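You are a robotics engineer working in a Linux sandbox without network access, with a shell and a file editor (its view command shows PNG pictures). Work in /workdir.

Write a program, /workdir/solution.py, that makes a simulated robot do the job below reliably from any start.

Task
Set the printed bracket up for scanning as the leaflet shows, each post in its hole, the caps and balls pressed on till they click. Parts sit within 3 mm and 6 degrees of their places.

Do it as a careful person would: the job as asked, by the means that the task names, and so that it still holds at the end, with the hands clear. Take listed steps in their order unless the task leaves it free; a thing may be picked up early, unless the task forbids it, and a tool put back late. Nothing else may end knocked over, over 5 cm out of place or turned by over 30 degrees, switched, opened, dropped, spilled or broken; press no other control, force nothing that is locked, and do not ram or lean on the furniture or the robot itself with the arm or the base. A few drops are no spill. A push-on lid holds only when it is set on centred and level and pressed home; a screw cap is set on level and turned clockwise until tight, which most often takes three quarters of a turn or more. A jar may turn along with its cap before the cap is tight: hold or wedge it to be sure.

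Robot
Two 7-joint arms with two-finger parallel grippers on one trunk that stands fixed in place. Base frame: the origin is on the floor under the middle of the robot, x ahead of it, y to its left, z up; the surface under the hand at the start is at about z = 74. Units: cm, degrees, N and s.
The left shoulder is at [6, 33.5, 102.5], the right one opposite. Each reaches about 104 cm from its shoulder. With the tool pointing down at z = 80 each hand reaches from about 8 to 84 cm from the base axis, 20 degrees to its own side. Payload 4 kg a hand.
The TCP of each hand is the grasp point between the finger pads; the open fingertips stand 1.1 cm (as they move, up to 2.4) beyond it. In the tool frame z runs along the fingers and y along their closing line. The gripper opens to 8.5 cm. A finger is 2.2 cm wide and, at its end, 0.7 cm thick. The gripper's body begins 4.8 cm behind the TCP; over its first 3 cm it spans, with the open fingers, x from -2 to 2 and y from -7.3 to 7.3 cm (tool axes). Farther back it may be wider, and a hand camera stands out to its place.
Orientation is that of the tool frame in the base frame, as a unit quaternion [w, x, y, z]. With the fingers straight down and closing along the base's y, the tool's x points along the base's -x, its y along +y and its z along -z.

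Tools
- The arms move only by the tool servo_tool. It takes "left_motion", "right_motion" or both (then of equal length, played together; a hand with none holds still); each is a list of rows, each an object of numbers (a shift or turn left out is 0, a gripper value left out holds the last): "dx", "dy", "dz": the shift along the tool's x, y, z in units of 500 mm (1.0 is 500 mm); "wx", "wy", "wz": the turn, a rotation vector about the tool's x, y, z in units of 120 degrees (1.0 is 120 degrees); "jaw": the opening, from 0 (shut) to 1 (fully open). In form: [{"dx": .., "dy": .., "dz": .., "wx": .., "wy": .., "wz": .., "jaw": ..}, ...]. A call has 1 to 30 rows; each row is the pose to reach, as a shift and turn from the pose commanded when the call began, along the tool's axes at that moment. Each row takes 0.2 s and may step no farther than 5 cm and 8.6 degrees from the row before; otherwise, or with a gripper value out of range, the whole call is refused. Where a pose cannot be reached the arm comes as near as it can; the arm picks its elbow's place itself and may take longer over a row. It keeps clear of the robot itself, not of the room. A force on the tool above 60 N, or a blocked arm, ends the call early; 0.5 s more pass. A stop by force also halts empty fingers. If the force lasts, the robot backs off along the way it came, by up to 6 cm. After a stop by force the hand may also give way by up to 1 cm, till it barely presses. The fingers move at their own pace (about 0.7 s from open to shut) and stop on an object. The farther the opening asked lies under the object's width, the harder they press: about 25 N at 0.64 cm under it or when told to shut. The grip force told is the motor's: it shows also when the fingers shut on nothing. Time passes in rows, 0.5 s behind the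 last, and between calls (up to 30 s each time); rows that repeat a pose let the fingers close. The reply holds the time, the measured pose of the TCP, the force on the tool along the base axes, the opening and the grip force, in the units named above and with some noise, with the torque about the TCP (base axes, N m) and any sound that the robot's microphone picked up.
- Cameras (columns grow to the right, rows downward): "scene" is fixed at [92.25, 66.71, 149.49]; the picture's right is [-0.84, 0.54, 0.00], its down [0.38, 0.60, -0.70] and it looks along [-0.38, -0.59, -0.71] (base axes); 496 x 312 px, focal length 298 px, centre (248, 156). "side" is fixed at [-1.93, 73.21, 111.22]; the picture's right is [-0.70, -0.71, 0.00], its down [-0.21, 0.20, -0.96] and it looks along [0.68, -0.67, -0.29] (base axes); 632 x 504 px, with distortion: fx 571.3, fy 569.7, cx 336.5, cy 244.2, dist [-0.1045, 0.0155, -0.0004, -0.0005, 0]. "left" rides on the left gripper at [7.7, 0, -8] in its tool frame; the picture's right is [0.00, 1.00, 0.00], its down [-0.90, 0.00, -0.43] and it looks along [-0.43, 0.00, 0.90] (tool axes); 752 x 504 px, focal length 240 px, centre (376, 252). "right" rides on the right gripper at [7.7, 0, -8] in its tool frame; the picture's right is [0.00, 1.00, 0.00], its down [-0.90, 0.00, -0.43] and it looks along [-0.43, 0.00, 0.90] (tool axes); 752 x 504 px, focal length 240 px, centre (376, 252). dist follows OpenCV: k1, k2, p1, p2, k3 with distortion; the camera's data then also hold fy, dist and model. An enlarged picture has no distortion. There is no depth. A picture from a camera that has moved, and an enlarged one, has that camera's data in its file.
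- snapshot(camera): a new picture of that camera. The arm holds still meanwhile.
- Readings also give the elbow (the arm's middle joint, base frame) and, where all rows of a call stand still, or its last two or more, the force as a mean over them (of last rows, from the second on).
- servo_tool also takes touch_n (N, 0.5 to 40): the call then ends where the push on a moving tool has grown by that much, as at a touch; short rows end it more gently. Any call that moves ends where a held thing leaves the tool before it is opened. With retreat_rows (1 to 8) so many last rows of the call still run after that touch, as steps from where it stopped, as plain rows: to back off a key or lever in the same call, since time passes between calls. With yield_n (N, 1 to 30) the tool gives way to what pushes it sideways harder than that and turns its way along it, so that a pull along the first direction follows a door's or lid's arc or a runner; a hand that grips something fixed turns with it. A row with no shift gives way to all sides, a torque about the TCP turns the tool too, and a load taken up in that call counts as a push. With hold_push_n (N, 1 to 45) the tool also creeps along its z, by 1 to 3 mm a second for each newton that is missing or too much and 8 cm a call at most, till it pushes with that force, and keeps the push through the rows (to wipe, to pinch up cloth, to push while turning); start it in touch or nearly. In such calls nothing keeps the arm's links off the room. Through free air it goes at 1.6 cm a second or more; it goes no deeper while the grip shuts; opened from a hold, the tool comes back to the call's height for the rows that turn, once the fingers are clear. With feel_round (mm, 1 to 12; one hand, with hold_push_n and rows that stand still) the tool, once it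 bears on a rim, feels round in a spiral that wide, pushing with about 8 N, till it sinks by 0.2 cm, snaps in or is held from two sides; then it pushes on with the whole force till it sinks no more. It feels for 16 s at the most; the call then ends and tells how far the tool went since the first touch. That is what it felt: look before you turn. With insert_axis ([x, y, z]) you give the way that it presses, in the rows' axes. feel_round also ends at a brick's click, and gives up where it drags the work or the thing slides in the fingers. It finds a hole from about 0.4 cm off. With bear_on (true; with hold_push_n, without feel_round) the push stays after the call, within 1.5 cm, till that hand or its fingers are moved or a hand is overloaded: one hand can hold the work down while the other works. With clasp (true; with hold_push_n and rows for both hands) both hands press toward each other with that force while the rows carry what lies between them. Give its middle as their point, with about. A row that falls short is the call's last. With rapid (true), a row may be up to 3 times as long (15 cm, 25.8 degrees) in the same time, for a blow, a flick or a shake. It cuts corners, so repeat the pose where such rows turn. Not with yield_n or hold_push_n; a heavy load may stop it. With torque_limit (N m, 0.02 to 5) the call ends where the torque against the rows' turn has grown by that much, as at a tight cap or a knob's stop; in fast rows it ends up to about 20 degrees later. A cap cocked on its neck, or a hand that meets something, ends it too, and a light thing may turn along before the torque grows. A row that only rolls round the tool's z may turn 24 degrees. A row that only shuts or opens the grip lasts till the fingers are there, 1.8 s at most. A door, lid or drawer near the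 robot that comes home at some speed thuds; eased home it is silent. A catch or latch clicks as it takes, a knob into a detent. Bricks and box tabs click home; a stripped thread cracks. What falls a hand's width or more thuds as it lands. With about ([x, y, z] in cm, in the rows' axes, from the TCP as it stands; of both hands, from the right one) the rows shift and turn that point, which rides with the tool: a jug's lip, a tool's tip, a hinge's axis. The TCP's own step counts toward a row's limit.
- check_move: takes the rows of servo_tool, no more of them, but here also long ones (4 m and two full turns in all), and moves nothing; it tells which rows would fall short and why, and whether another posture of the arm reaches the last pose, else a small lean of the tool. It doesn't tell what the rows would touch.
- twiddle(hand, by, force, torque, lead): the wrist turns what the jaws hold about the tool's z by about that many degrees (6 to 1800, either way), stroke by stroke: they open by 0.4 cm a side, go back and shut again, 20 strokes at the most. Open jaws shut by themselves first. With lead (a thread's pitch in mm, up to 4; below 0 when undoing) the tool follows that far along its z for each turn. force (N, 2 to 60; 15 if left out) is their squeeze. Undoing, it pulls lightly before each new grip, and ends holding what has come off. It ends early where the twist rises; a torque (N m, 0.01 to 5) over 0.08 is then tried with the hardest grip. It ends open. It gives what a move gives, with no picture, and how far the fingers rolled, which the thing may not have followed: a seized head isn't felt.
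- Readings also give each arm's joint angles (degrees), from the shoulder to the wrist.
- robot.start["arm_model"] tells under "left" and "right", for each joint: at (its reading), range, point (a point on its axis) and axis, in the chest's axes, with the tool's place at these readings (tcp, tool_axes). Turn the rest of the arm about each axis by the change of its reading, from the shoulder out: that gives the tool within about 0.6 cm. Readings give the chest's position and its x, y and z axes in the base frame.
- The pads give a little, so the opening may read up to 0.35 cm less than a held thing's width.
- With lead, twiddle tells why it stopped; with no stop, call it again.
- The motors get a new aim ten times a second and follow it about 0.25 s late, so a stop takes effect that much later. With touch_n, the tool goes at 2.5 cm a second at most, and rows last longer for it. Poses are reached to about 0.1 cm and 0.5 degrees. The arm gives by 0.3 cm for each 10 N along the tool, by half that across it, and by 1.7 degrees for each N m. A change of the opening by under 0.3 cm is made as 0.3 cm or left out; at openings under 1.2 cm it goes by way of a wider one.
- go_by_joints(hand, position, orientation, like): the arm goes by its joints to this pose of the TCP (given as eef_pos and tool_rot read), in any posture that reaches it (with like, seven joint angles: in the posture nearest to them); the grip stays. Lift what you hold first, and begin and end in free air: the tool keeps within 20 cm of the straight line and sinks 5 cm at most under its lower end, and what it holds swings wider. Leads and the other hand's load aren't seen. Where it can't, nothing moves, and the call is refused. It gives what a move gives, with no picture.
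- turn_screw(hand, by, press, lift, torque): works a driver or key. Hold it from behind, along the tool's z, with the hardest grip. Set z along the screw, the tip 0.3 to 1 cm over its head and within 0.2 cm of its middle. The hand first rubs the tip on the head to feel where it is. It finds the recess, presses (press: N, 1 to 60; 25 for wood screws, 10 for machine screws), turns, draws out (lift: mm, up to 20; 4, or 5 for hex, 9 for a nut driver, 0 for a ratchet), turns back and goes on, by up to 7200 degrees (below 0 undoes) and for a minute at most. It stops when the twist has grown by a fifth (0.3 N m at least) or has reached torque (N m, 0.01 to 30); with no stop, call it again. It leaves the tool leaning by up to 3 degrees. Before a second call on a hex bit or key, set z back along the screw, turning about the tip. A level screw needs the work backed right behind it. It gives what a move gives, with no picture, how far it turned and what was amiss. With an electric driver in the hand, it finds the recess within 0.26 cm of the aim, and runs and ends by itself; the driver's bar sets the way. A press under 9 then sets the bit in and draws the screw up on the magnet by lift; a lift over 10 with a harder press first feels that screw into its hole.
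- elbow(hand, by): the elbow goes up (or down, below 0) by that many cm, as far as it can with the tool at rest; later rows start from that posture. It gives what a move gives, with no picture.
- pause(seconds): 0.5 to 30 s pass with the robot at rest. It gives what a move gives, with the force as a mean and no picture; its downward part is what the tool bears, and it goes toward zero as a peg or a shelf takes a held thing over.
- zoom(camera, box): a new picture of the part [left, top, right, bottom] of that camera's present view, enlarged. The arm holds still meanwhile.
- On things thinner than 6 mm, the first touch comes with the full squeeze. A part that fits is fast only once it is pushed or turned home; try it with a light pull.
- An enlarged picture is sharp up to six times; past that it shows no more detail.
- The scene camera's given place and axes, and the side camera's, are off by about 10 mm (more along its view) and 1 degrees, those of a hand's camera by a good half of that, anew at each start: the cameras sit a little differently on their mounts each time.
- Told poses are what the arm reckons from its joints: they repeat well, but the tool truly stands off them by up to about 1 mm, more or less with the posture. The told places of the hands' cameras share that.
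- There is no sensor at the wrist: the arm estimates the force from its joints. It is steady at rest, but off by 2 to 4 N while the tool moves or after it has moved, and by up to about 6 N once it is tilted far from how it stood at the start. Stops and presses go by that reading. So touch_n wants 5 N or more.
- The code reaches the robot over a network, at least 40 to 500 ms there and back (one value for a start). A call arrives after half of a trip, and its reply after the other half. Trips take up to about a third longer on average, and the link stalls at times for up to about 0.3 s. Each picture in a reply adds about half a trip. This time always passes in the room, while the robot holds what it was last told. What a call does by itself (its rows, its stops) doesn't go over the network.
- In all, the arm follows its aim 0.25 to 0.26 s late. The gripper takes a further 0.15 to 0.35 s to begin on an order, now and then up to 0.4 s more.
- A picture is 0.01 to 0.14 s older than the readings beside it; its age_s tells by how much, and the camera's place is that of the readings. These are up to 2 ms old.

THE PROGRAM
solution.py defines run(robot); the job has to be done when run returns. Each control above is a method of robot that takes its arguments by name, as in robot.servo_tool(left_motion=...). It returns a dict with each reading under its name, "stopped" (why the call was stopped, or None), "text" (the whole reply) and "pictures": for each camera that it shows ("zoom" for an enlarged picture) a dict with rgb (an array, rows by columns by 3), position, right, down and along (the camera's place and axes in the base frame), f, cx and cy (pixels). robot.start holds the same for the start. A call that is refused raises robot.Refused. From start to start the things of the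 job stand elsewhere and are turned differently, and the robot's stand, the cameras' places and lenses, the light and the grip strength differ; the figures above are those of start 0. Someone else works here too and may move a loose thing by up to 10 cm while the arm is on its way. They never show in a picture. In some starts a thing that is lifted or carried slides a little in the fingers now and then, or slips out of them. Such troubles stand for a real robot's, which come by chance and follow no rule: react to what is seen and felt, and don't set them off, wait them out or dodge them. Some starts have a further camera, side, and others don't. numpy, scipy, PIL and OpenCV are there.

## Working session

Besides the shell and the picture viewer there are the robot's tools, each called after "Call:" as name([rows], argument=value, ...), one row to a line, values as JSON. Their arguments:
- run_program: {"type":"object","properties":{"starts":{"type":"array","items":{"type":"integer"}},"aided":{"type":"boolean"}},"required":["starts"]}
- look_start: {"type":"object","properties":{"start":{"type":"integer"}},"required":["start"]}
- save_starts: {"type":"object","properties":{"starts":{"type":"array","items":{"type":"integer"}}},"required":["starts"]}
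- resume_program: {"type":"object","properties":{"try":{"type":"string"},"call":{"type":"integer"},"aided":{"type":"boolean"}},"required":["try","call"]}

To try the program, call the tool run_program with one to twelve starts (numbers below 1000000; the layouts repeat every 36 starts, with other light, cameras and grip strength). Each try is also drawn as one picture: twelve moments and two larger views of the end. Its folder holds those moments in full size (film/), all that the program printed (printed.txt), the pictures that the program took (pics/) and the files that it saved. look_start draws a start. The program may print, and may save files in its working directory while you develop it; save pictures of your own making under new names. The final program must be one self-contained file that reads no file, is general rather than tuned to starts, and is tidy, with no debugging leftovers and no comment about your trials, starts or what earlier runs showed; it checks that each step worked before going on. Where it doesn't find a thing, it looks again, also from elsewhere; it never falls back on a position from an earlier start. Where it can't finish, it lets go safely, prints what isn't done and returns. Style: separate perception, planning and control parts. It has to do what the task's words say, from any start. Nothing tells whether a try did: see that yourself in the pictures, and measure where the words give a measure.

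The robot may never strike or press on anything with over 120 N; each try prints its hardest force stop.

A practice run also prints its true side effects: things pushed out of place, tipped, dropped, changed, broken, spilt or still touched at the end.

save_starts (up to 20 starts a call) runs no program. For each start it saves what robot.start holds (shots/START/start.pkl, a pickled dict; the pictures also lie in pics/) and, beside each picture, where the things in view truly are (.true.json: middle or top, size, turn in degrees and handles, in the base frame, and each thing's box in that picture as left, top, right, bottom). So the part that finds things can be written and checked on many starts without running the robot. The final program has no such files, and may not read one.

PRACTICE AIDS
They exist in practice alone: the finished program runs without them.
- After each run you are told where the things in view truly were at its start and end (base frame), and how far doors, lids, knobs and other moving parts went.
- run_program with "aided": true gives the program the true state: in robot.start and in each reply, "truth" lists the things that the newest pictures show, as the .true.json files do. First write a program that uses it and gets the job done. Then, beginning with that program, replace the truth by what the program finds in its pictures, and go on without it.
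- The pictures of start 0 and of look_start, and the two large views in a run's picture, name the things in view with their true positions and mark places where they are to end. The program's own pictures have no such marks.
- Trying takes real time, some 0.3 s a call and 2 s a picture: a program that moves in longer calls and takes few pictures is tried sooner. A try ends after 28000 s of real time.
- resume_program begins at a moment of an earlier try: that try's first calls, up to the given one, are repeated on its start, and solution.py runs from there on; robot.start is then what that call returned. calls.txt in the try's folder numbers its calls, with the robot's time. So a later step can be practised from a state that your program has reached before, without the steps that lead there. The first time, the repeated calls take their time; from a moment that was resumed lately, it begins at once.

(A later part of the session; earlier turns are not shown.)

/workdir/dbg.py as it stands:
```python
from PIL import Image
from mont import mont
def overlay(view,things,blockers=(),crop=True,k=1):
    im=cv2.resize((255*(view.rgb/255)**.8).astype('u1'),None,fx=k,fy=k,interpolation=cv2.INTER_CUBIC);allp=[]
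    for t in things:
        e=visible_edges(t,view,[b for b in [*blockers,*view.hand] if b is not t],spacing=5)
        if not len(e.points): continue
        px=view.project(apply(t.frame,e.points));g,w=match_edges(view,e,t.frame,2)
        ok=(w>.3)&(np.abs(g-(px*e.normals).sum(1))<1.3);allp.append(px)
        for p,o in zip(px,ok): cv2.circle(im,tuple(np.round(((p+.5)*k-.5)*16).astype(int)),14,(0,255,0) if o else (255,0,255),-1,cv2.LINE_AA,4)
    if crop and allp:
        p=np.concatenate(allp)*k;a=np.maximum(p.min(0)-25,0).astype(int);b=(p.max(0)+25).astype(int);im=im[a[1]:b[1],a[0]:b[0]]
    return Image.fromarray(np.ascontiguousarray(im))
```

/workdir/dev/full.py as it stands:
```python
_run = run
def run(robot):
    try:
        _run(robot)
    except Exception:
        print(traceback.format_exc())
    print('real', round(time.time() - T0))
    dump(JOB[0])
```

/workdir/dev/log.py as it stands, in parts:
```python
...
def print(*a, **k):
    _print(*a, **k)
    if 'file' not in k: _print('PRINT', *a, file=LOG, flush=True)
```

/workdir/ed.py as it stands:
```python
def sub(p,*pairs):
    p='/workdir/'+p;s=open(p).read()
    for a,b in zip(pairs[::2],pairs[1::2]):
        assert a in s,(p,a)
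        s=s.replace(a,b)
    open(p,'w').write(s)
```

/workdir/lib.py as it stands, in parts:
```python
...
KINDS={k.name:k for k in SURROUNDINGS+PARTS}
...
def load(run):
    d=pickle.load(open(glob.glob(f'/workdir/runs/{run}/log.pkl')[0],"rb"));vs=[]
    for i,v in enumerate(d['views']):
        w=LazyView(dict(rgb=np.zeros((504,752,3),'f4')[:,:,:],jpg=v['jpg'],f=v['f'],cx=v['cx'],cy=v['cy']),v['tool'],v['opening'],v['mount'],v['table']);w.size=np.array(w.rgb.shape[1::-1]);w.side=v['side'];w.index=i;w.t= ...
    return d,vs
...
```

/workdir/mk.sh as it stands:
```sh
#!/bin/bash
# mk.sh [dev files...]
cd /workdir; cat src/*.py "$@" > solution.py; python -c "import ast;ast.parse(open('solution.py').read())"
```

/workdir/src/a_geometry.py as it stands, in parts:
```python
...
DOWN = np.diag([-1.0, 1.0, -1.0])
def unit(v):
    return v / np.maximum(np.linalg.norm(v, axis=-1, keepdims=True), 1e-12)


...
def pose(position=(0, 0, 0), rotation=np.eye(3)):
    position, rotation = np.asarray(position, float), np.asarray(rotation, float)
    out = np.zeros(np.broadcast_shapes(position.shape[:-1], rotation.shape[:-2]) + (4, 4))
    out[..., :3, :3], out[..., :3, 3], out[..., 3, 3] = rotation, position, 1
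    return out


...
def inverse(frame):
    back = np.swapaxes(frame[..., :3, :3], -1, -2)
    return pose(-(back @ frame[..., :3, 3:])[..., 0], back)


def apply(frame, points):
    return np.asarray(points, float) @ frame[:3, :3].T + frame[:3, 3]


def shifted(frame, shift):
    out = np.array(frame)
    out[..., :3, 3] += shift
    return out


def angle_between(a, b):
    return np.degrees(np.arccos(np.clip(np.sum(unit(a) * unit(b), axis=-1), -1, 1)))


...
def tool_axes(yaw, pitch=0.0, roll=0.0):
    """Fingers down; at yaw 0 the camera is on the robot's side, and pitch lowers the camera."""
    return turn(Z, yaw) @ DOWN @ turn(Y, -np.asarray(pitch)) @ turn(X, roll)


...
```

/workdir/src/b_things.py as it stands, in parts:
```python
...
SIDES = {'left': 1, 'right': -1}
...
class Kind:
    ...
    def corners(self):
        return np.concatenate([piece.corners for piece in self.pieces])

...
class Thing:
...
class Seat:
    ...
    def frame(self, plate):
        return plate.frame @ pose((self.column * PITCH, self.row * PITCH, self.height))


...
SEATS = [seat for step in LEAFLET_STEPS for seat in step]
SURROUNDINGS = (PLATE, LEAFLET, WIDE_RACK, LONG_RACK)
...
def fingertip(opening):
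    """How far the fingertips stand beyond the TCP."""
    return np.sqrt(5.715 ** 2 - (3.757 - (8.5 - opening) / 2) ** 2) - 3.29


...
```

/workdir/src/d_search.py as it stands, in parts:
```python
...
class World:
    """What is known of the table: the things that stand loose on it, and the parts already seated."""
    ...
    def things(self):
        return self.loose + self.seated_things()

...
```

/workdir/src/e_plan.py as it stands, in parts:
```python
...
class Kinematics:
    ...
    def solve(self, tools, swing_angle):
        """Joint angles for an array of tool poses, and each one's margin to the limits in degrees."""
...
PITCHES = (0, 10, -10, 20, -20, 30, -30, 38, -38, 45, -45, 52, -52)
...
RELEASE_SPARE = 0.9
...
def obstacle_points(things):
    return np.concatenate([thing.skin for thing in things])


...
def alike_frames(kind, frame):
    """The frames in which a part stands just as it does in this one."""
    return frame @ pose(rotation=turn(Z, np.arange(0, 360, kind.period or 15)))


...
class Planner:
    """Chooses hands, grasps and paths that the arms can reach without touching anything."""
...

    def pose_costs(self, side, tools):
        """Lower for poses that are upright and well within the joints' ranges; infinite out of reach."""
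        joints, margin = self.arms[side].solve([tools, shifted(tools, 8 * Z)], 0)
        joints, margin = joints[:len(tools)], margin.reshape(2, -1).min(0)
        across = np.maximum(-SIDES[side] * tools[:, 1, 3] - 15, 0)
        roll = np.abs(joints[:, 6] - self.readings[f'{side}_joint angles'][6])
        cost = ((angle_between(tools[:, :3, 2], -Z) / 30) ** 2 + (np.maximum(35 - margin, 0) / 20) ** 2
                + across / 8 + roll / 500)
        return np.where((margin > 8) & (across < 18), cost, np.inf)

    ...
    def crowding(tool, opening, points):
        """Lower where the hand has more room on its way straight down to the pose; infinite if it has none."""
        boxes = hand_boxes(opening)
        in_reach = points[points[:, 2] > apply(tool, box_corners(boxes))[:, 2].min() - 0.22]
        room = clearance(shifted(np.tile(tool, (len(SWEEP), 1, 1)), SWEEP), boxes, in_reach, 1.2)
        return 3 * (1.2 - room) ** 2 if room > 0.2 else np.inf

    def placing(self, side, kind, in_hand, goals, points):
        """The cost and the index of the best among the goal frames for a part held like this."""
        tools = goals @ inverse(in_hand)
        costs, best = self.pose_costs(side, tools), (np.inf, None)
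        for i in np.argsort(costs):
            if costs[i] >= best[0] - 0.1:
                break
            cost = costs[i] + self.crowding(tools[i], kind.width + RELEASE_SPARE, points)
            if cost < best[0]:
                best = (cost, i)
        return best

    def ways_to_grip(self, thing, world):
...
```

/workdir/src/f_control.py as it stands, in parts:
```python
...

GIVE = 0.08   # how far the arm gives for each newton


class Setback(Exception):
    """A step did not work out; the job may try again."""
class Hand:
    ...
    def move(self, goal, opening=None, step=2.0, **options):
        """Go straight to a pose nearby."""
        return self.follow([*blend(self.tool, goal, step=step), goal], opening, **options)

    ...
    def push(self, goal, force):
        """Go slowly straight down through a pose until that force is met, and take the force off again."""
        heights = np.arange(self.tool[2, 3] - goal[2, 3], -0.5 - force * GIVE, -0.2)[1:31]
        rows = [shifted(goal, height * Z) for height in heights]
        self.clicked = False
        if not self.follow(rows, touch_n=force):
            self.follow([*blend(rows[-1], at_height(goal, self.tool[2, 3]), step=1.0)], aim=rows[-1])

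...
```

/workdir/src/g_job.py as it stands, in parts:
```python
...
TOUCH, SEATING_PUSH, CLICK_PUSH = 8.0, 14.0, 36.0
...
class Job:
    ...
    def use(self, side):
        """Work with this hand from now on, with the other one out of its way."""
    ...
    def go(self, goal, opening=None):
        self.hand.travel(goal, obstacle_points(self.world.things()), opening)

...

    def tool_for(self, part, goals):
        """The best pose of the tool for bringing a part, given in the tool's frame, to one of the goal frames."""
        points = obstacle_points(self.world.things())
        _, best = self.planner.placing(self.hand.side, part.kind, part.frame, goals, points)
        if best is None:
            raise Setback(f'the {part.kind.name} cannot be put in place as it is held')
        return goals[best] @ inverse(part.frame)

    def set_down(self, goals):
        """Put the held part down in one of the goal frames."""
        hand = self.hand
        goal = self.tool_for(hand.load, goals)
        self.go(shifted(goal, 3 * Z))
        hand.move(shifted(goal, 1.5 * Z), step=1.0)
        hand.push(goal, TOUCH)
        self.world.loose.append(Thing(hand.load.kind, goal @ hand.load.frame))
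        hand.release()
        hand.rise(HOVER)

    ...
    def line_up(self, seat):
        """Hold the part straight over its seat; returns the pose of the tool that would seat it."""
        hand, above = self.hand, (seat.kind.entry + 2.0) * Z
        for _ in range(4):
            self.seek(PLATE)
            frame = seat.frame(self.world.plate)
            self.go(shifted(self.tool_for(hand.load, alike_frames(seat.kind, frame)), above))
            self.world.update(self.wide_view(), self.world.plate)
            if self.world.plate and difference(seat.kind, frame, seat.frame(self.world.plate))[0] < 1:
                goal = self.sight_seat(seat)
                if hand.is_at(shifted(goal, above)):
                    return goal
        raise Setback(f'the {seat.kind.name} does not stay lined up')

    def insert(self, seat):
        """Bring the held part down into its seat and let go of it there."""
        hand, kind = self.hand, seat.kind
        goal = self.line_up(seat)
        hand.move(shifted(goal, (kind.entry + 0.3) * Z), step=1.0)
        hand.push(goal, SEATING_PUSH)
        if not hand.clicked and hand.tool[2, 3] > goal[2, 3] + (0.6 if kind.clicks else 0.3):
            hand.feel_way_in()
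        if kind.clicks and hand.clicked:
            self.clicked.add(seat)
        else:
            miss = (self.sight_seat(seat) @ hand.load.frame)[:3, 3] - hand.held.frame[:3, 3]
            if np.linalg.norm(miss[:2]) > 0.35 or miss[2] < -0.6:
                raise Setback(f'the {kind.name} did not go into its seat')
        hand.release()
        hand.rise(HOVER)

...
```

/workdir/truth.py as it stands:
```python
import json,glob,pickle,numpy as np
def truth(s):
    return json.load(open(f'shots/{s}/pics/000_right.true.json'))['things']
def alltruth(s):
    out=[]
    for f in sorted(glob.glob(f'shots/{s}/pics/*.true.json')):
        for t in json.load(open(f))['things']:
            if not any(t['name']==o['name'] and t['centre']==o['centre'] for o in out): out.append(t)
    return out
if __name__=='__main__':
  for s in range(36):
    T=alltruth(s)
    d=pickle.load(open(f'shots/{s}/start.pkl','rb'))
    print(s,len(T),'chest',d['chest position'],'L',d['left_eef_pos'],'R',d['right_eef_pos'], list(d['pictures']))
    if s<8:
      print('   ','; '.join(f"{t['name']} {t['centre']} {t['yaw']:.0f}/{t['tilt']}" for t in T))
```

```bash
cd /workdir && for s in 0 3 6; do echo == $s; grep -n "SEAT\|heard\|touch_n': 36\|way " runs/012_start$s/log.txt | cut -c1-200; done
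```

```text
== 0
26:SEAT 3 clamp post #0 real 127
27:  way left cost0.0 tilt0 at[69.23 32.28 78.01] open3.6 
56:SEAT 7 cap #0 real 205
57:  way left cost0.0 tilt0 at[64.73 17.32 76.69] open4.0 
76:    t145 l n15 {'touch_n': 14.0} at[65.28  2.79 82.16] e[ 0.02 -0.05  1.32] r0.2 w2.21 g24.7 F[0.0, -0.1, 0.9] heard: snap stopped in row 14 : TOUCH
82:SEAT 10 short stem #0 real 251
83:  way right cost0.1 tilt0 at[ 65.86 -31.26  78.42] open3.1 
112:SEAT 11 long stem #0 real 291
113:  way right cost0.0 tilt0 at[ 56.34 -24.41  81.33] open3.1 
141:SEAT 12 long stem #0 real 325
142:  way right cost0.7 tilt10 at[ 57.13 -33.8   81.31] open3.1 
170:SEAT 13 ball #0 real 368
171:  way right cost3.7 tilt38 at[ 52.28 -17.25  76.81] open4.6 
201:    t280 r n20 {'touch_n': 36.0} at[57.52  3.62 84.9 ] e[0.6  0.38 3.09] r1.4 w0.0 g19.4 F[-0.7, 0.8, -1.0] heard: snap stopped in row 20 : TOUCH
206:SEAT 14 ball #0 real 433
207:  way right cost3.9 tilt38 at[43.84 -8.51 76.81] open4.6 
226:    t310 r n13 {'touch_n': 14.0} at[59.33 -8.87 86.66] e[ 0.15 -0.02  1.6 ] r0.2 w2.76 g24.7 F[-2.1, -3.6, -1.4] heard: snap stopped in row 12 : TOUCH
232:SEAT 15 ball #0 real 475
233:  way right cost2.1 tilt11 at[ 48.66 -26.15  76.99] open4.6 STOPOVER
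250:  way left cost3.8 tilt38 at[41.   -5.23 76.81] open4.6 
280:SEAT 15 ball #1 real 563
283:SEAT 15 ball #2 real 564
286:SEAT 15 ball #3 real 565
289:SEAT 15 ball #4 real 566
292:SEAT 15 ball #5 real 567
295:SEAT 15 ball #6 real 568
307:PRINT Not sure: step 8, a ball was pressed on, but no click was heard.
== 3
26:SEAT 3 clamp post #0 real 111
27:  way right cost0.1 tilt0 at[41.6   8.79 78.01] open3.6 
55:SEAT 7 cap #0 real 178
56:  way left cost0.3 tilt10 at[52.25 26.1  76.85] open4.0 
88:    t160 l n20 {'touch_n': 36.0} at[ 50.19 -12.44  83.64] e[ 0.31 -0.17  3.29] r0.6 w0.0 g28.5 F[0.3, 0.3, 1.2] heard: snap stopped in row 18 : TOUCH
93:SEAT 10 short stem #0 real 259
94:  way right cost0.1 tilt0 at[ 67.28 -45.2   78.42] open3.1 
124:SEAT 11 long stem #0 real 331
125:  way right cost0.0 tilt0 at[ 56.44 -34.56  81.31] open3.1 
153:SEAT 12 long stem #0 real 372
154:  way right cost0.2 tilt0 at[ 57.53 -43.68  81.31] open3.1 
182:SEAT 13 ball #0 real 414
183:  way right cost3.9 tilt30 at[ 42.22 -47.14  76.87] open4.6 
213:    t304 r n20 {'touch_n': 36.0} at[ 58.41 -14.54  85.01] e[0.58 0.35 3.29] r1.7 w0.0 g29.0 F[1.3, -2.3, 2.9] heard: snap stopped in row 17 : TOUCH
218:SEAT 14 ball #0 real 474
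219:  way right cost4.1 tilt20 at[ 75.26 -12.2   76.87] open4.6 
238:    t332 r n13 {'touch_n': 14.0} at[56.76 -1.64 86.1 ] e[ 0.07 -0.06  1.46] r0.9 w2.75 g35.8 F[2.8, -3.8, 2.4] heard: snap stopped in row 12 : TOUCH
244:SEAT 15 ball #0 real 513
245:  way right cost1.3 tilt20 at[79.32 -4.82 76.87] open4.6 STOPOVER
262:  way right cost3.4 tilt38 at[38.67  5.61 76.81] open4.6 
281:    t390 r n14 {'touch_n': 14.0} at[ 43.83 -13.77  86.42] e[0.13 0.   1.59] r0.6 w2.73 g35.6 F[0.6, -3.2, -1.0] heard: snap stopped in row 11 : TOUCH
== 6
26:SEAT 3 clamp post #0 real 127
27:  way left cost0.1 tilt0 at[48.18  8.38 78.01] open3.6 
56:SEAT 7 cap #0 real 202
57:  way left cost0.0 tilt0 at[66.09 35.18 76.69] open4.0 
76:    t154 l n15 {'touch_n': 14.0} at[65.02  6.23 82.28] e[ 0.08 -0.02  1.68] r0.3 w2.21 g24.1 F[0.0, 0.5, 0.9] heard: snap stopped in row 13 : TOUCH
82:SEAT 10 short stem #0 real 249
83:  way right cost0.0 tilt0 at[ 61.37 -24.14  78.42] open3.1 
113:SEAT 11 long stem #0 real 306
114:  way right cost0.1 tilt0 at[ 51.11 -24.32  81.33] open3.1 
142:SEAT 12 long stem #0 real 341
143:  way right cost1.0 tilt20 at[ 51.92 -33.97  81.25] open3.1 
172:SEAT 13 ball #0 real 387
173:  way left cost3.3 tilt38 at[ 69.97 -12.8   76.81] open4.6 
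204:    t298 l n21 {'touch_n': 36.0} at[57.37  7.08 84.94] e[ 0.72 -0.33  3.25] r1.3 w0.0 g18.6 F[0.4, -1.3, 0.9] heard: snap stopped in row 19 : TOUCH
209:SEAT 14 ball #0 real 450
210:  way right cost5.3 tilt20 at[ 63.75 -16.05  76.87] open4.6 
230:    t332 r n14 {'touch_n': 14.0} at[59.32 -6.86 86.33] e[0.03 0.09 1.61] r0.4 w2.77 g23.5 F[0.0, 1.5, -2.1] heard: snap stopped in row 12 : TOUCH
236:SEAT 15 ball #0 real 493
237:  way right cost0.6 tilt10 at[ 74.47 -20.25  76.79] open4.6 STOPOVER
254:  way left cost3.8 tilt30 at[37.46 -9.31 76.87] open4.6 
274:    t403 l n14 {'touch_n': 14.0} at[69.59 11.16 86.44] e[ 0.01 -0.07  1.61] r0.7 w2.77 g24.3 F[1.3, -0.4, 0.0] heard: snap stopped in row 13 : TOUCH
```

```bash
cd /workdir && cat lib.py tplan.py | head -120
```

```text
import glob,json,pickle,time,sys,os
for f in sorted(glob.glob('/workdir/src/*.py')): exec(compile(open(f).read(),f,'exec'))
exec(open('/workdir/dbg.py').read())
from truth import alltruth
np.set_printoptions(precision=2,suppress=True,linewidth=200)
def q2R(q): return Rotation.from_quat([q[1],q[2],q[3],q[0]]).as_matrix()
NAMES={'hole plate':PLATE,'rest post':REST_POST,'clamp post':CLAMP_POST,'printed bracket':BRACKET,'clamp strap':STRAP,'long stem':LONG_STEM,'short stem':SHORT_STEM,'target drum':DRUM,'clamp cap':CAP,'reference ball':BALL}
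def mid(t): c=t.kind.corners;return apply(t.frame,(c.min(0)+c.max(0))/2)
def compare(world,s,tol=1.):
    out=[];used=[]
    for t in alltruth(s%36):
        c=world.all_of(NAMES[t['name']]);d=[np.linalg.norm(mid(x)-t['centre']) for x in c]
        if not d or min(d)>tol: out.append(f"MISS {t['name']} {t['centre']} {min(d) if d else -1:.1f}")
        else: used.append(min(d))
    return out,used
def draw(view,things,k=1):
    im=np.ascontiguousarray(cv2.resize(view.rgb.astype('u1'),None,fx=k,fy=k))
    for t in things:
        e=visible_edges(t,view,view.hand,spacing=3)
        for p in view.project(apply(t.frame,e.points)): cv2.circle(im,tuple(np.round((p+.5)*k-.5).astype(int)),0,(255,0,255),-1)
    return Image.fromarray(im)
KINDS={k.name:k for k in SURROUNDINGS+PARTS}
class LazyView(View):
    def __init__(s,p,*a):
        View.__init__(s,p,*a);del s.__dict__['rgb'];s.jpg=p['jpg']
    @property
    def rgb(s): return s.__dict__.get('rgb') if 'rgb' in s.__dict__ else cv2.imdecode(s.jpg,1).astype('f4')
    @rgb.setter
    def rgb(s,v): s.__dict__['rgb']=v
def load(run):
    d=pickle.load(open(glob.glob(f'/workdir/runs/{run}/log.pkl')[0],"rb"));vs=[]
    for i,v in enumerate(d['views']):
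        w=LazyView(dict(rgb=np.zeros((504,752,3),'f4')[:,:,:],jpg=v['jpg'],f=v['f'],cx=v['cx'],cy=v['cy']),v['tool'],v['opening'],v['mount'],v['table']);w.size=np.array(w.rgb.shape[1::-1]);w.side=v['side'];w.index=i;w.t=v['t'];vs.append(w)
    return d,vs
def mk(t): return t and Thing(KINDS[t[0]],t[1])
def world_at(d,i):
    l,s,*tb=d['views'][i]['world'];return World([mk(t) for t in l],[SEATS[k] for k in s],*tb)
def show(run,idx,out='v/a.png',cols=3,w=500,raw=False):
    d,vs=load(run);ims=[]
    for i in idx:
        th=[mk(e[3] or e[2]) for e in d['events'] if e[1]==i];W=world_at(d,i)
        ims.append(overlay(vs[i],[] if raw else th,[t for t in th if t.kind is not PLATE]+W.seated_things(),crop=False))
    mont(ims,out,cols,w,labels=list(idx))
def crops(items,out='v/a.png',cols=4,size=300):
    ims=[];cache={}
    for r,i,*name in items:
        if r not in cache: cache[r]=load(r)
        d,vs=cache[r];v=vs[i]
        for e in d['events']:
            if e[1]==i and e[0]!='plate' and (not name or e[2][0]==name[0]):
                t=mk(e[3] or e[2]);k=max(1,int(60/v.scale(t.centre)))
                im=overlay(v,[t],k=k);im.thumbnail((size,size));s=size/max(im.size);ims.append((im.resize((int(im.width*s),int(im.height*s))),f'{r[-2:]}:{i}'))
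    mont([a for a,b in ims],out,cols,labels=[b for a,b in ims])
exec(open('lib.py').read())
W=pickle.load(open('worlds.pkl','rb'))
for s in map(int,sys.argv[1:]):
    st,l=W[s];w=World([Thing(KINDS[n],f) for n,f in l]);P=Planner(st);out=[];t0=time.time()
    for seat in SEATS:
        if not w.all_of(seat.kind): out.append('-');continue
        for leg in range(3):
            t1=time.time();way=P.way_to_seat(seat,w)
            if not way:
                t=w.all_of(seat.kind)[0];out.append(f"[FAIL {seat.kind.name} {t.centre[:2].round()} {time.time()-t1:.0f}s]");break
            t=way.thing
            if way.stopover is None:
                if way.cost>2: out.append(f"{seat.kind.name.replace(' ','')[:5]}:{way.side[0]}{way.cost:.1f}/{angle_between(way.grasp[:3,2],-Z):.0f}")
                break
            c,i=P.placing(way.side,t.kind,inverse(way.grasp)@t.frame,way.stopover,obstacle_points(w.without(t).things()))
            out.append(f"[STAGE {seat.kind.name} {t.centre[:2].round()} {way.side[0]}{way.cost:.1f}/{angle_between(way.grasp[:3,2],-Z):.0f} {time.time()-t1:.0f}s]");t.frame=way.stopover[i]
        w.loose.remove(t);w.seated.append(seat)
    print(s,f'{time.time()-t0:.0f}s',' '.join(out),flush=True)
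```

```bash
cd /workdir && cat > tpress.py <<'E'
exec(open('lib.py').read())
W=pickle.load(open('worlds.pkl','rb'))
for s in range(36):
    st,l=W[s];w=World([Thing(KINDS[n],f) for n,f in l]);P=Planner(st);out=[]
    for seat in SEATS:
        if not seat.kind.clicks: continue
        top=apply(seat.frame(w.plate),(0,0,seat.kind.corners[:,2].max()+2.4))
        res=[]
        for side in SIDES:
            r=None
            for tilt in (0,5,10,15,20,30):
                tools=pose(top,tool_axes(*np.meshgrid(np.arange(0,360,15),[tilt,-tilt])).reshape(-1,3,3))
                m=np.minimum(P.arms[side].solve(tools,0)[1],P.arms[side].solve(shifted(tools,3.5*Z),0)[1])
                if m.max()>8 and -SIDES[side]*top[1]<30: r=tilt;break
            res.append(r)
        out.append(f"{top[:2].round()}{res}")
    print(s,*out)
E
python tpress.py | sed 's/  */ /g'; python - <<'E'
import pickle
st,l=pickle.load(open('/workdir/worlds.pkl','rb'))[0]
print(st['arm_model']['left'])
E
```

```text
0 [65. 3.][0, 0] [65. -6.][0, 0] [57. 3.][0, 0] [60. -9.][0, 0] [70. 7.][0, 10]
1 [67. -3.][0, 0] [ 68. -11.][10, 0] [59. -4.][0, 0] [ 65. -16.][15, 0] [71. 2.][5, 10]
2 [43. 14.][0, 0] [43. 6.][0, 0] [34. 13.][0, 0] [39. 1.][0, 0] [47. 18.][0, 0]
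3 [ 50. -12.][0, 0] [53. -4.][0, 0] [ 58. -15.][0, 0] [58. -2.][0, 0] [ 45. -15.][0, 0]
4 [71. -1.][5, 5] [71. 7.][0, 10] [79. -1.][20, 20] [75. 12.][5, 30] [66. -5.][5, 0]
5 [48. 4.][0, 0] [57. 3.][0, 0] [48. -4.][0, 0] [61. -1.][0, 0] [44. 8.][0, 0]
6 [65. 6.][0, 0] [64. -2.][0, 0] [57. 7.][0, 0] [59. -6.][0, 0] [70. 10.][0, 15]
7 [70. -5.][10, 0] [ 70. -13.][15, 0] [62. -4.][0, 0] [ 65. -17.][15, 0] [75. -1.][15, 15]
8 [67. -9.][5, 0] [71. -2.][5, 5] [ 73. -14.][20, 0] [77. -1.][20, 15] [ 61. -10.][0, 0]
9 [ 67. -12.][10, 0] [67. -4.][0, 0] [ 75. -12.][30, 5] [71. 1.][5, 5] [ 63. -17.][15, 0]
10 [60. 2.][0, 0] [60. 11.][0, 0] [68. 2.][0, 5] [64. 15.][0, 10] [56. -2.][0, 0]
11 [59. -2.][0, 0] [51. -3.][0, 0] [58. 6.][0, 0] [46. 1.][0, 0] [64. -5.][0, 0]
12 [72. -5.][10, 5] [64. -4.][0, 0] [73. 3.][5, 10] [60. 0.][0, 0] [ 76. -10.][30, 10]
13 [ 56. -13.][0, 0] [ 48. -13.][0, 0] [56. -4.][0, 0] [44. -8.][0, 0] [ 61. -17.][10, 0]
14 [69. -6.][5, 0] [ 69. -14.][15, 0] [60. -6.][0, 0] [ 64. -18.][15, 0] [73. -2.][10, 10]
15 [66. 9.][0, 5] [66. 0.][0, 0] [58. 9.][0, 0] [61. -4.][0, 0] [71. 13.][0, 20]
16 [42. 5.][0, 0] [50. 7.][0, 0] [44. -3.][0, 0] [55. 4.][0, 0] [37. 8.][0, 0]
17 [68. 4.][0, 5] [70. -4.][5, 0] [60. 2.][0, 0] [67. -9.][10, 0] [71. 9.][0, 15]
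18 [71. 12.][0, 15] [70. 3.][0, 5] [63. 13.][0, 5] [65. -0.][0, 0] [76. 15.][5, 30]
19 [42. 10.][0, 0] [46. 3.][0, 0] [35. 6.][0, 0] [45. -3.][0, 0] [43. 16.][0, 0]
20 [72. 12.][0, 20] [70. 4.][0, 5] [64. 14.][0, 10] [65. 1.][0, 0] [77. 15.][10, 30]
21 [65. 3.][0, 0] [65. -5.][0, 0] [56. 3.][0, 0] [ 61. -10.][0, 0] [69. 8.][0, 10]
22 [ 63. -10.][0, 0] [54. -9.][0, 0] [64. -2.][0, 0] [51. -4.][0, 0] [ 66. -15.][15, 0]
23 [44. 4.][0, 0] [50. -2.][0, 0] [38. -2.][0, 0] [50. -8.][0, 0] [44. 10.][0, 0]
24 [ 69. -11.][10, 0] [ 69. -19.][20, 0] [ 60. -11.][0, 0] [ 64. -23.][20, 0] [73. -7.][15, 5]
25 [63. -6.][0, 0] [ 64. -14.][10, 0] [55. -6.][0, 0] [ 60. -19.][10, 0] [68. -2.][5, 0]
26 [73. 12.][0, 20] [72. 4.][5, 10] [64. 13.][0, 10] [67. 0.][0, 0] [77. 16.][10, 30]
27 [64. 4.][0, 0] [64. -4.][0, 0] [55. 4.][0, 0] [59. -8.][0, 0] [68. 8.][0, 10]
28 [69. 4.][0, 5] [69. -4.][5, 0] [60. 4.][0, 0] [64. -8.][5, 0] [73. 8.][5, 20]
29 [ 51. -13.][0, 0] [52. -4.][0, 0] [ 59. -13.][0, 0] [56. -0.][0, 0] [ 46. -16.][0, 0]
30 [69. 4.][0, 5] [69. -4.][5, 0] [60. 4.][0, 0] [64. -8.][5, 0] [73. 8.][5, 20]
31 [68. 0.][0, 0] [67. -8.][5, 0] [59. 1.][0, 0] [ 62. -12.][5, 0] [72. 4.][5, 15]
32 [53. 4.][0, 0] [62. 4.][0, 0] [53. -5.][0, 0] [66. -1.][0, 0] [49. 8.][0, 0]
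33 [65. -8.][5, 0] [ 65. -17.][10, 0] [57. -8.][0, 0] [ 60. -21.][15, 0] [70. -5.][10, 0]
34 [63. 14.][0, 10] [64. 6.][0, 0] [55. 14.][0, 0] [60. 1.][0, 0] [67. 19.][0, 20]
35 [64. 4.][0, 0] [64. -4.][0, 0] [55. 4.][0, 0] [59. -8.][0, 0] [68. 8.][0, 10]
{'at': [-1.57, 21.6, -23.76, 78.81, 8.6, 81.38, 157.96], 'range': [[-175.0, 175.0], [-126.0, 126.0], [-175.0, 175.0], [2.0, 145.0], [-175.0, 175.0], [-117.0, 117.0], [-175.0, 175.0]], 'point': [[6.0, 33.0, -12.84], [5.99, 33.54, 0.0], [13.71, 34.39, 19.56], [21.23, 34.01, 39.22], [40.11, 25.7, 36.18], [49.82, 21.76, 34.59], [49.8, 21.74, 17.85]], 'axis': [[0.0, 0.0, -1.0], [-0.0274, 0.9996, 0.0], [0.368, 0.0101, 0.9298], [0.3494, 0.9252, -0.1483], [0.9167, -0.3702, -0.1501], [0.3744, 0.9273, -0.0004], [-0.0004, -0.0003, -1.0]], 'slides': [False, False, False, False, False, False, False], 'tcp': [49.8, 21.74, 3.64], 'tool_axes': [[-1.0, -0.0009, 0.0004], [-0.0009, 1.0, -0.0003], [-0.0004, -0.0003, -1.0]]}
```

```bash
cd /workdir && cat > e4.py <<'E'
from ed import sub
sub('src/e_plan.py','''    def placing(self, side, kind, in_hand, goals, points):
        """The cost and the index of the best among the goal frames for a part held like this."""
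        tools = goals @ inverse(in_hand)
        costs, best = self.pose_costs(side, tools), (np.inf, None)
        for i in np.argsort(costs):
            if costs[i] >= best[0] - 0.1:
                break
            cost = costs[i] + self.crowding(tools[i], kind.width + RELEASE_SPARE, points)
            if cost < best[0]:
                best = (cost, i)
        return best
''','''    def best_pose(self, tools, costs, opening, points):
        """The whole cost and the best one of these tool poses, or infinity and None."""
        best = (np.inf, None)
        for i in np.argsort(costs):
            if costs[i] >= best[0] - 0.1:
                break
            cost = costs[i] + self.crowding(tools[i], opening, points)
            if cost < best[0]:
                best = (cost, tools[i])
        return best

    def placing(self, side, kind, in_hand, goals, points):
        """The cost and the tool pose for bringing a part held like this to the best of the goal frames."""
        tools = goals @ inverse(in_hand)
        return self.best_pose(tools, self.pose_costs(side, tools), kind.width + RELEASE_SPARE, points)

    def pressing(self, seat, world):
        """The hand and the tool pose for pressing on a seated part with shut fingertips; a tilted tool uses their edge."""
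        top = apply(seat.frame(world.plate), seat.kind.corners[:, 2].max() * Z)
        axes = tool_axes(*np.meshgrid(np.arange(0, 360, 15), PITCHES[:7])).reshape(-1, 3, 3)
        contact = fingertip(0) * Z - 1.0 * np.sign(axes[:, 2, :1].round(3)) * X
        tools = pose(top - (axes @ contact[..., None])[..., 0], axes)
        points, tilts = obstacle_points(world.things()), angle_between(axes[:, :, 2], -Z)
        options = {side: self.best_pose(shifted(tools, 0.5 * Z), self.pose_costs(side, tools, 3) + tilts / 12, 0, points)
                   for side in SIDES}
        side = min(options, key=lambda side: options[side][0])
        return None if options[side][1] is None else (side, shifted(options[side][1], -0.5 * Z))
''','''    def pose_costs(self, side, tools):
        """Lower for poses that are upright and well within the joints' ranges; infinite out of reach."""
        joints, margin = self.arms[side].solve([tools, shifted(tools, 8 * Z)], 0)''','''    def pose_costs(self, side, tools, lift=8):
        """Lower for poses that are upright and, also if lifted, well within the joints' ranges; infinite out of reach."""
        joints, margin = self.arms[side].solve([tools, shifted(tools, lift * Z)], 0)''')
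sub('src/g_job.py','''    def tool_for(self, part, goals):
        """The best pose of the tool for bringing a part, given in the tool's frame, to one of the goal frames."""
        points = obstacle_points(self.world.things())
        _, best = self.planner.placing(self.hand.side, part.kind, part.frame, goals, points)
        if best is None:
            raise Setback(f'the {part.kind.name} cannot be put in place as it is held')
        return goals[best] @ inverse(part.frame)
''','''    def tool_for(self, goals):
        """The best pose of the tool for bringing the held part to one of the goal frames."""
        part, points = self.hand.load, obstacle_points(self.world.things())
        _, tool = self.planner.placing(self.hand.side, part.kind, part.frame, goals, points)
        if tool is None:
            raise Setback(f'the {part.kind.name} cannot be put in place as it is held')
        return tool
''','self.tool_for(hand.load, goals)','self.tool_for(goals)','self.tool_for(hand.load, alike_frames(seat.kind, frame))','self.tool_for(alike_frames(seat.kind, frame))',
'''        hand, kind = self.hand, seat.kind
        under_tips = Thing(kind, pose((0, 0, fingertip(0) + kind.corners[:, 2].max() + 0.3), DOWN))
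        goal = shifted(self.tool_for(under_tips, alike_frames(kind, seat.frame(self.world.plate))), -0.3 * Z)
        self.go(shifted(goal, 3 * Z), 0)
        for _ in range(2):
            if seat not in self.clicked:
                hand.move(shifted(goal, 0.8 * Z), step=1.0)
                hand.push(goal, CLICK_PUSH)
            if hand.clicked:
                self.clicked.add(seat)
        hand.move(shifted(goal, 4 * Z), kind.width + 2)
''','''        way = self.planner.pressing(seat, self.world)
        if not way:
            raise Setback(f'there is no way to press on the {seat.kind.name}')
        side, goal = way
        self.use(side)
        self.go(shifted(goal, 3 * Z), 0)
        for _ in range(2):
            self.hand.move(shifted(goal, 0.8 * Z), step=1.0)
            self.hand.push(goal, CLICK_PUSH)
            if self.hand.clicked:
                self.clicked.add(seat)
                break
        self.hand.move(shifted(goal, 3 * Z), seat.kind.width + 2)
''')
sub('src/f_control.py','''GIVE = 0.08   # how far the arm gives for each newton
''','''GIVE = 0.08   # how far the arm gives for each newton of a downward push
SPLAY = 0.2   # the share of that by which it also gives away from its shoulder
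''','''        """Go slowly straight down through a pose until that force is met, and take the force off again."""
        heights = np.arange(self.tool[2, 3] - goal[2, 3], -0.5 - force * GIVE, -0.2)[1:31]
        rows = [shifted(goal, height * Z) for height in heights]
''','''        """Go slowly down to a pose and on until that force is met there, and take the force off again."""
        outward = unit((goal[:3, 3] - self.planner.arms[self.side].shoulder) * [1, 1, 0])
        heights = np.arange(self.tool[2, 3] - goal[2, 3], -0.5 - force * GIVE, -0.2)[1:31]
        rows = [shifted(goal, height * Z + SPLAY * min(height, 0) * outward) for height in heights]
''')
sub('tplan.py',"c,i=P.placing(","c,tl=P.placing(","t.frame=way.stopover[i]","t.frame=tl@inverse(way.grasp)@t.frame")
E
python e4.py && cat > tpress.py <<'E'
exec(open('lib.py').read())
W=pickle.load(open('worlds.pkl','rb'))
for s in range(36):
    st,l=W[s];w=World([Thing(KINDS[n],f) for n,f in l if KINDS[n] in SURROUNDINGS]);P=Planner(st);out=[]
    for seat in SEATS:
        w.seated.append(seat)
        if not seat.kind.clicks: continue
        r=P.pressing(seat,w)
        if r:
            low=apply(r[1],[(x,0,fingertip(0)) for x in (-1.1,1.1)])-apply(seat.frame(w.plate),seat.kind.corners[:,2].max()*Z)
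        out.append(f"{r[0][0]}{angle_between(r[1][:3,2],-Z):.0f} {low[low[:,2].argmin()] if s in(4,) else ''}" if r else 'FAIL')
    print(s,*out)
E
python tpress.py
```

```text
0 l0  r0  r0  r0  l0 
1 r0  r0  r0  r0  l10 
2 r0  r0  r0  r0  l0 
3 r0  l0  r0  l0  r0 
4 r10 [-0.1   0.03 -0.02] l0 [1.06 0.28 0.  ] r20 [-0.08 -0.05 -0.03] l10 [-0.1  -0.03 -0.02] r0 [ 1.06 -0.28  0.  ]
5 r0  l0  l0  l0  l0 
6 l0  r0  r0  r0  l0 
7 r0  r0  r0  r0  r20 
8 r0  r10  r0  r20  r0 
9 r0  r0  r10  l10  r0 
10 r0  l0  l0  l0  r0 
11 r0  l0  l0  r0  r0 
12 r10  r0  l10  r0  r10 
13 l0  r0  r0  r0  r0 
14 r0  r0  r0  r0  r10 
15 l0  l0  r0  r0  l0 
16 r0  r0  r0  l0  r0 
17 l0  r0  r0  r0  l0 
18 l0  l0  l0  r0  l10 
19 r0  r0  r0  l0  l0 
20 l0  l0  l0  l0  l10 
21 l0  r0  l0  r0  l0 
22 r0  r0  r0  l0  r0 
23 r0  l0  l0  l0  l0 
24 r0  r0  r0  r0  r10 
25 r0  r0  r0  r0  r0 
26 l0  l10  l0  l0  l10 
27 l0  r0  l0  r0  l0 
28 l0  r0  l0  r0  l10 
29 l0  l0  r0  l0  r0 
30 l0  r0  l0  r0  l10 
31 r0  r0  r0  r0  l10 
32 r0  l0  l0  r0  r0 
33 r0  r0  r0  r0  r10 
34 l0  l0  l0  l0  l0 
35 l0  r0  r0  r0  l0 
```

```bash
cd /workdir && cat > e4.py <<'E'
from ed import sub
sub('src/e_plan.py','def pressing(self, seat, world):','def pressing(self, seat, world, at_work):','''        side = min(options, key=lambda side: options[side][0])
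''','''        side = min(options, key=lambda side: options[side][0] + 0.7 * (side != at_work))
''')
sub('src/g_job.py','pressing(seat, self.world)','pressing(seat, self.world, self.hand.side)')
E
python e4.py && ./mk.sh dev/log.py dev/full.py
```

```text
(no output)
```

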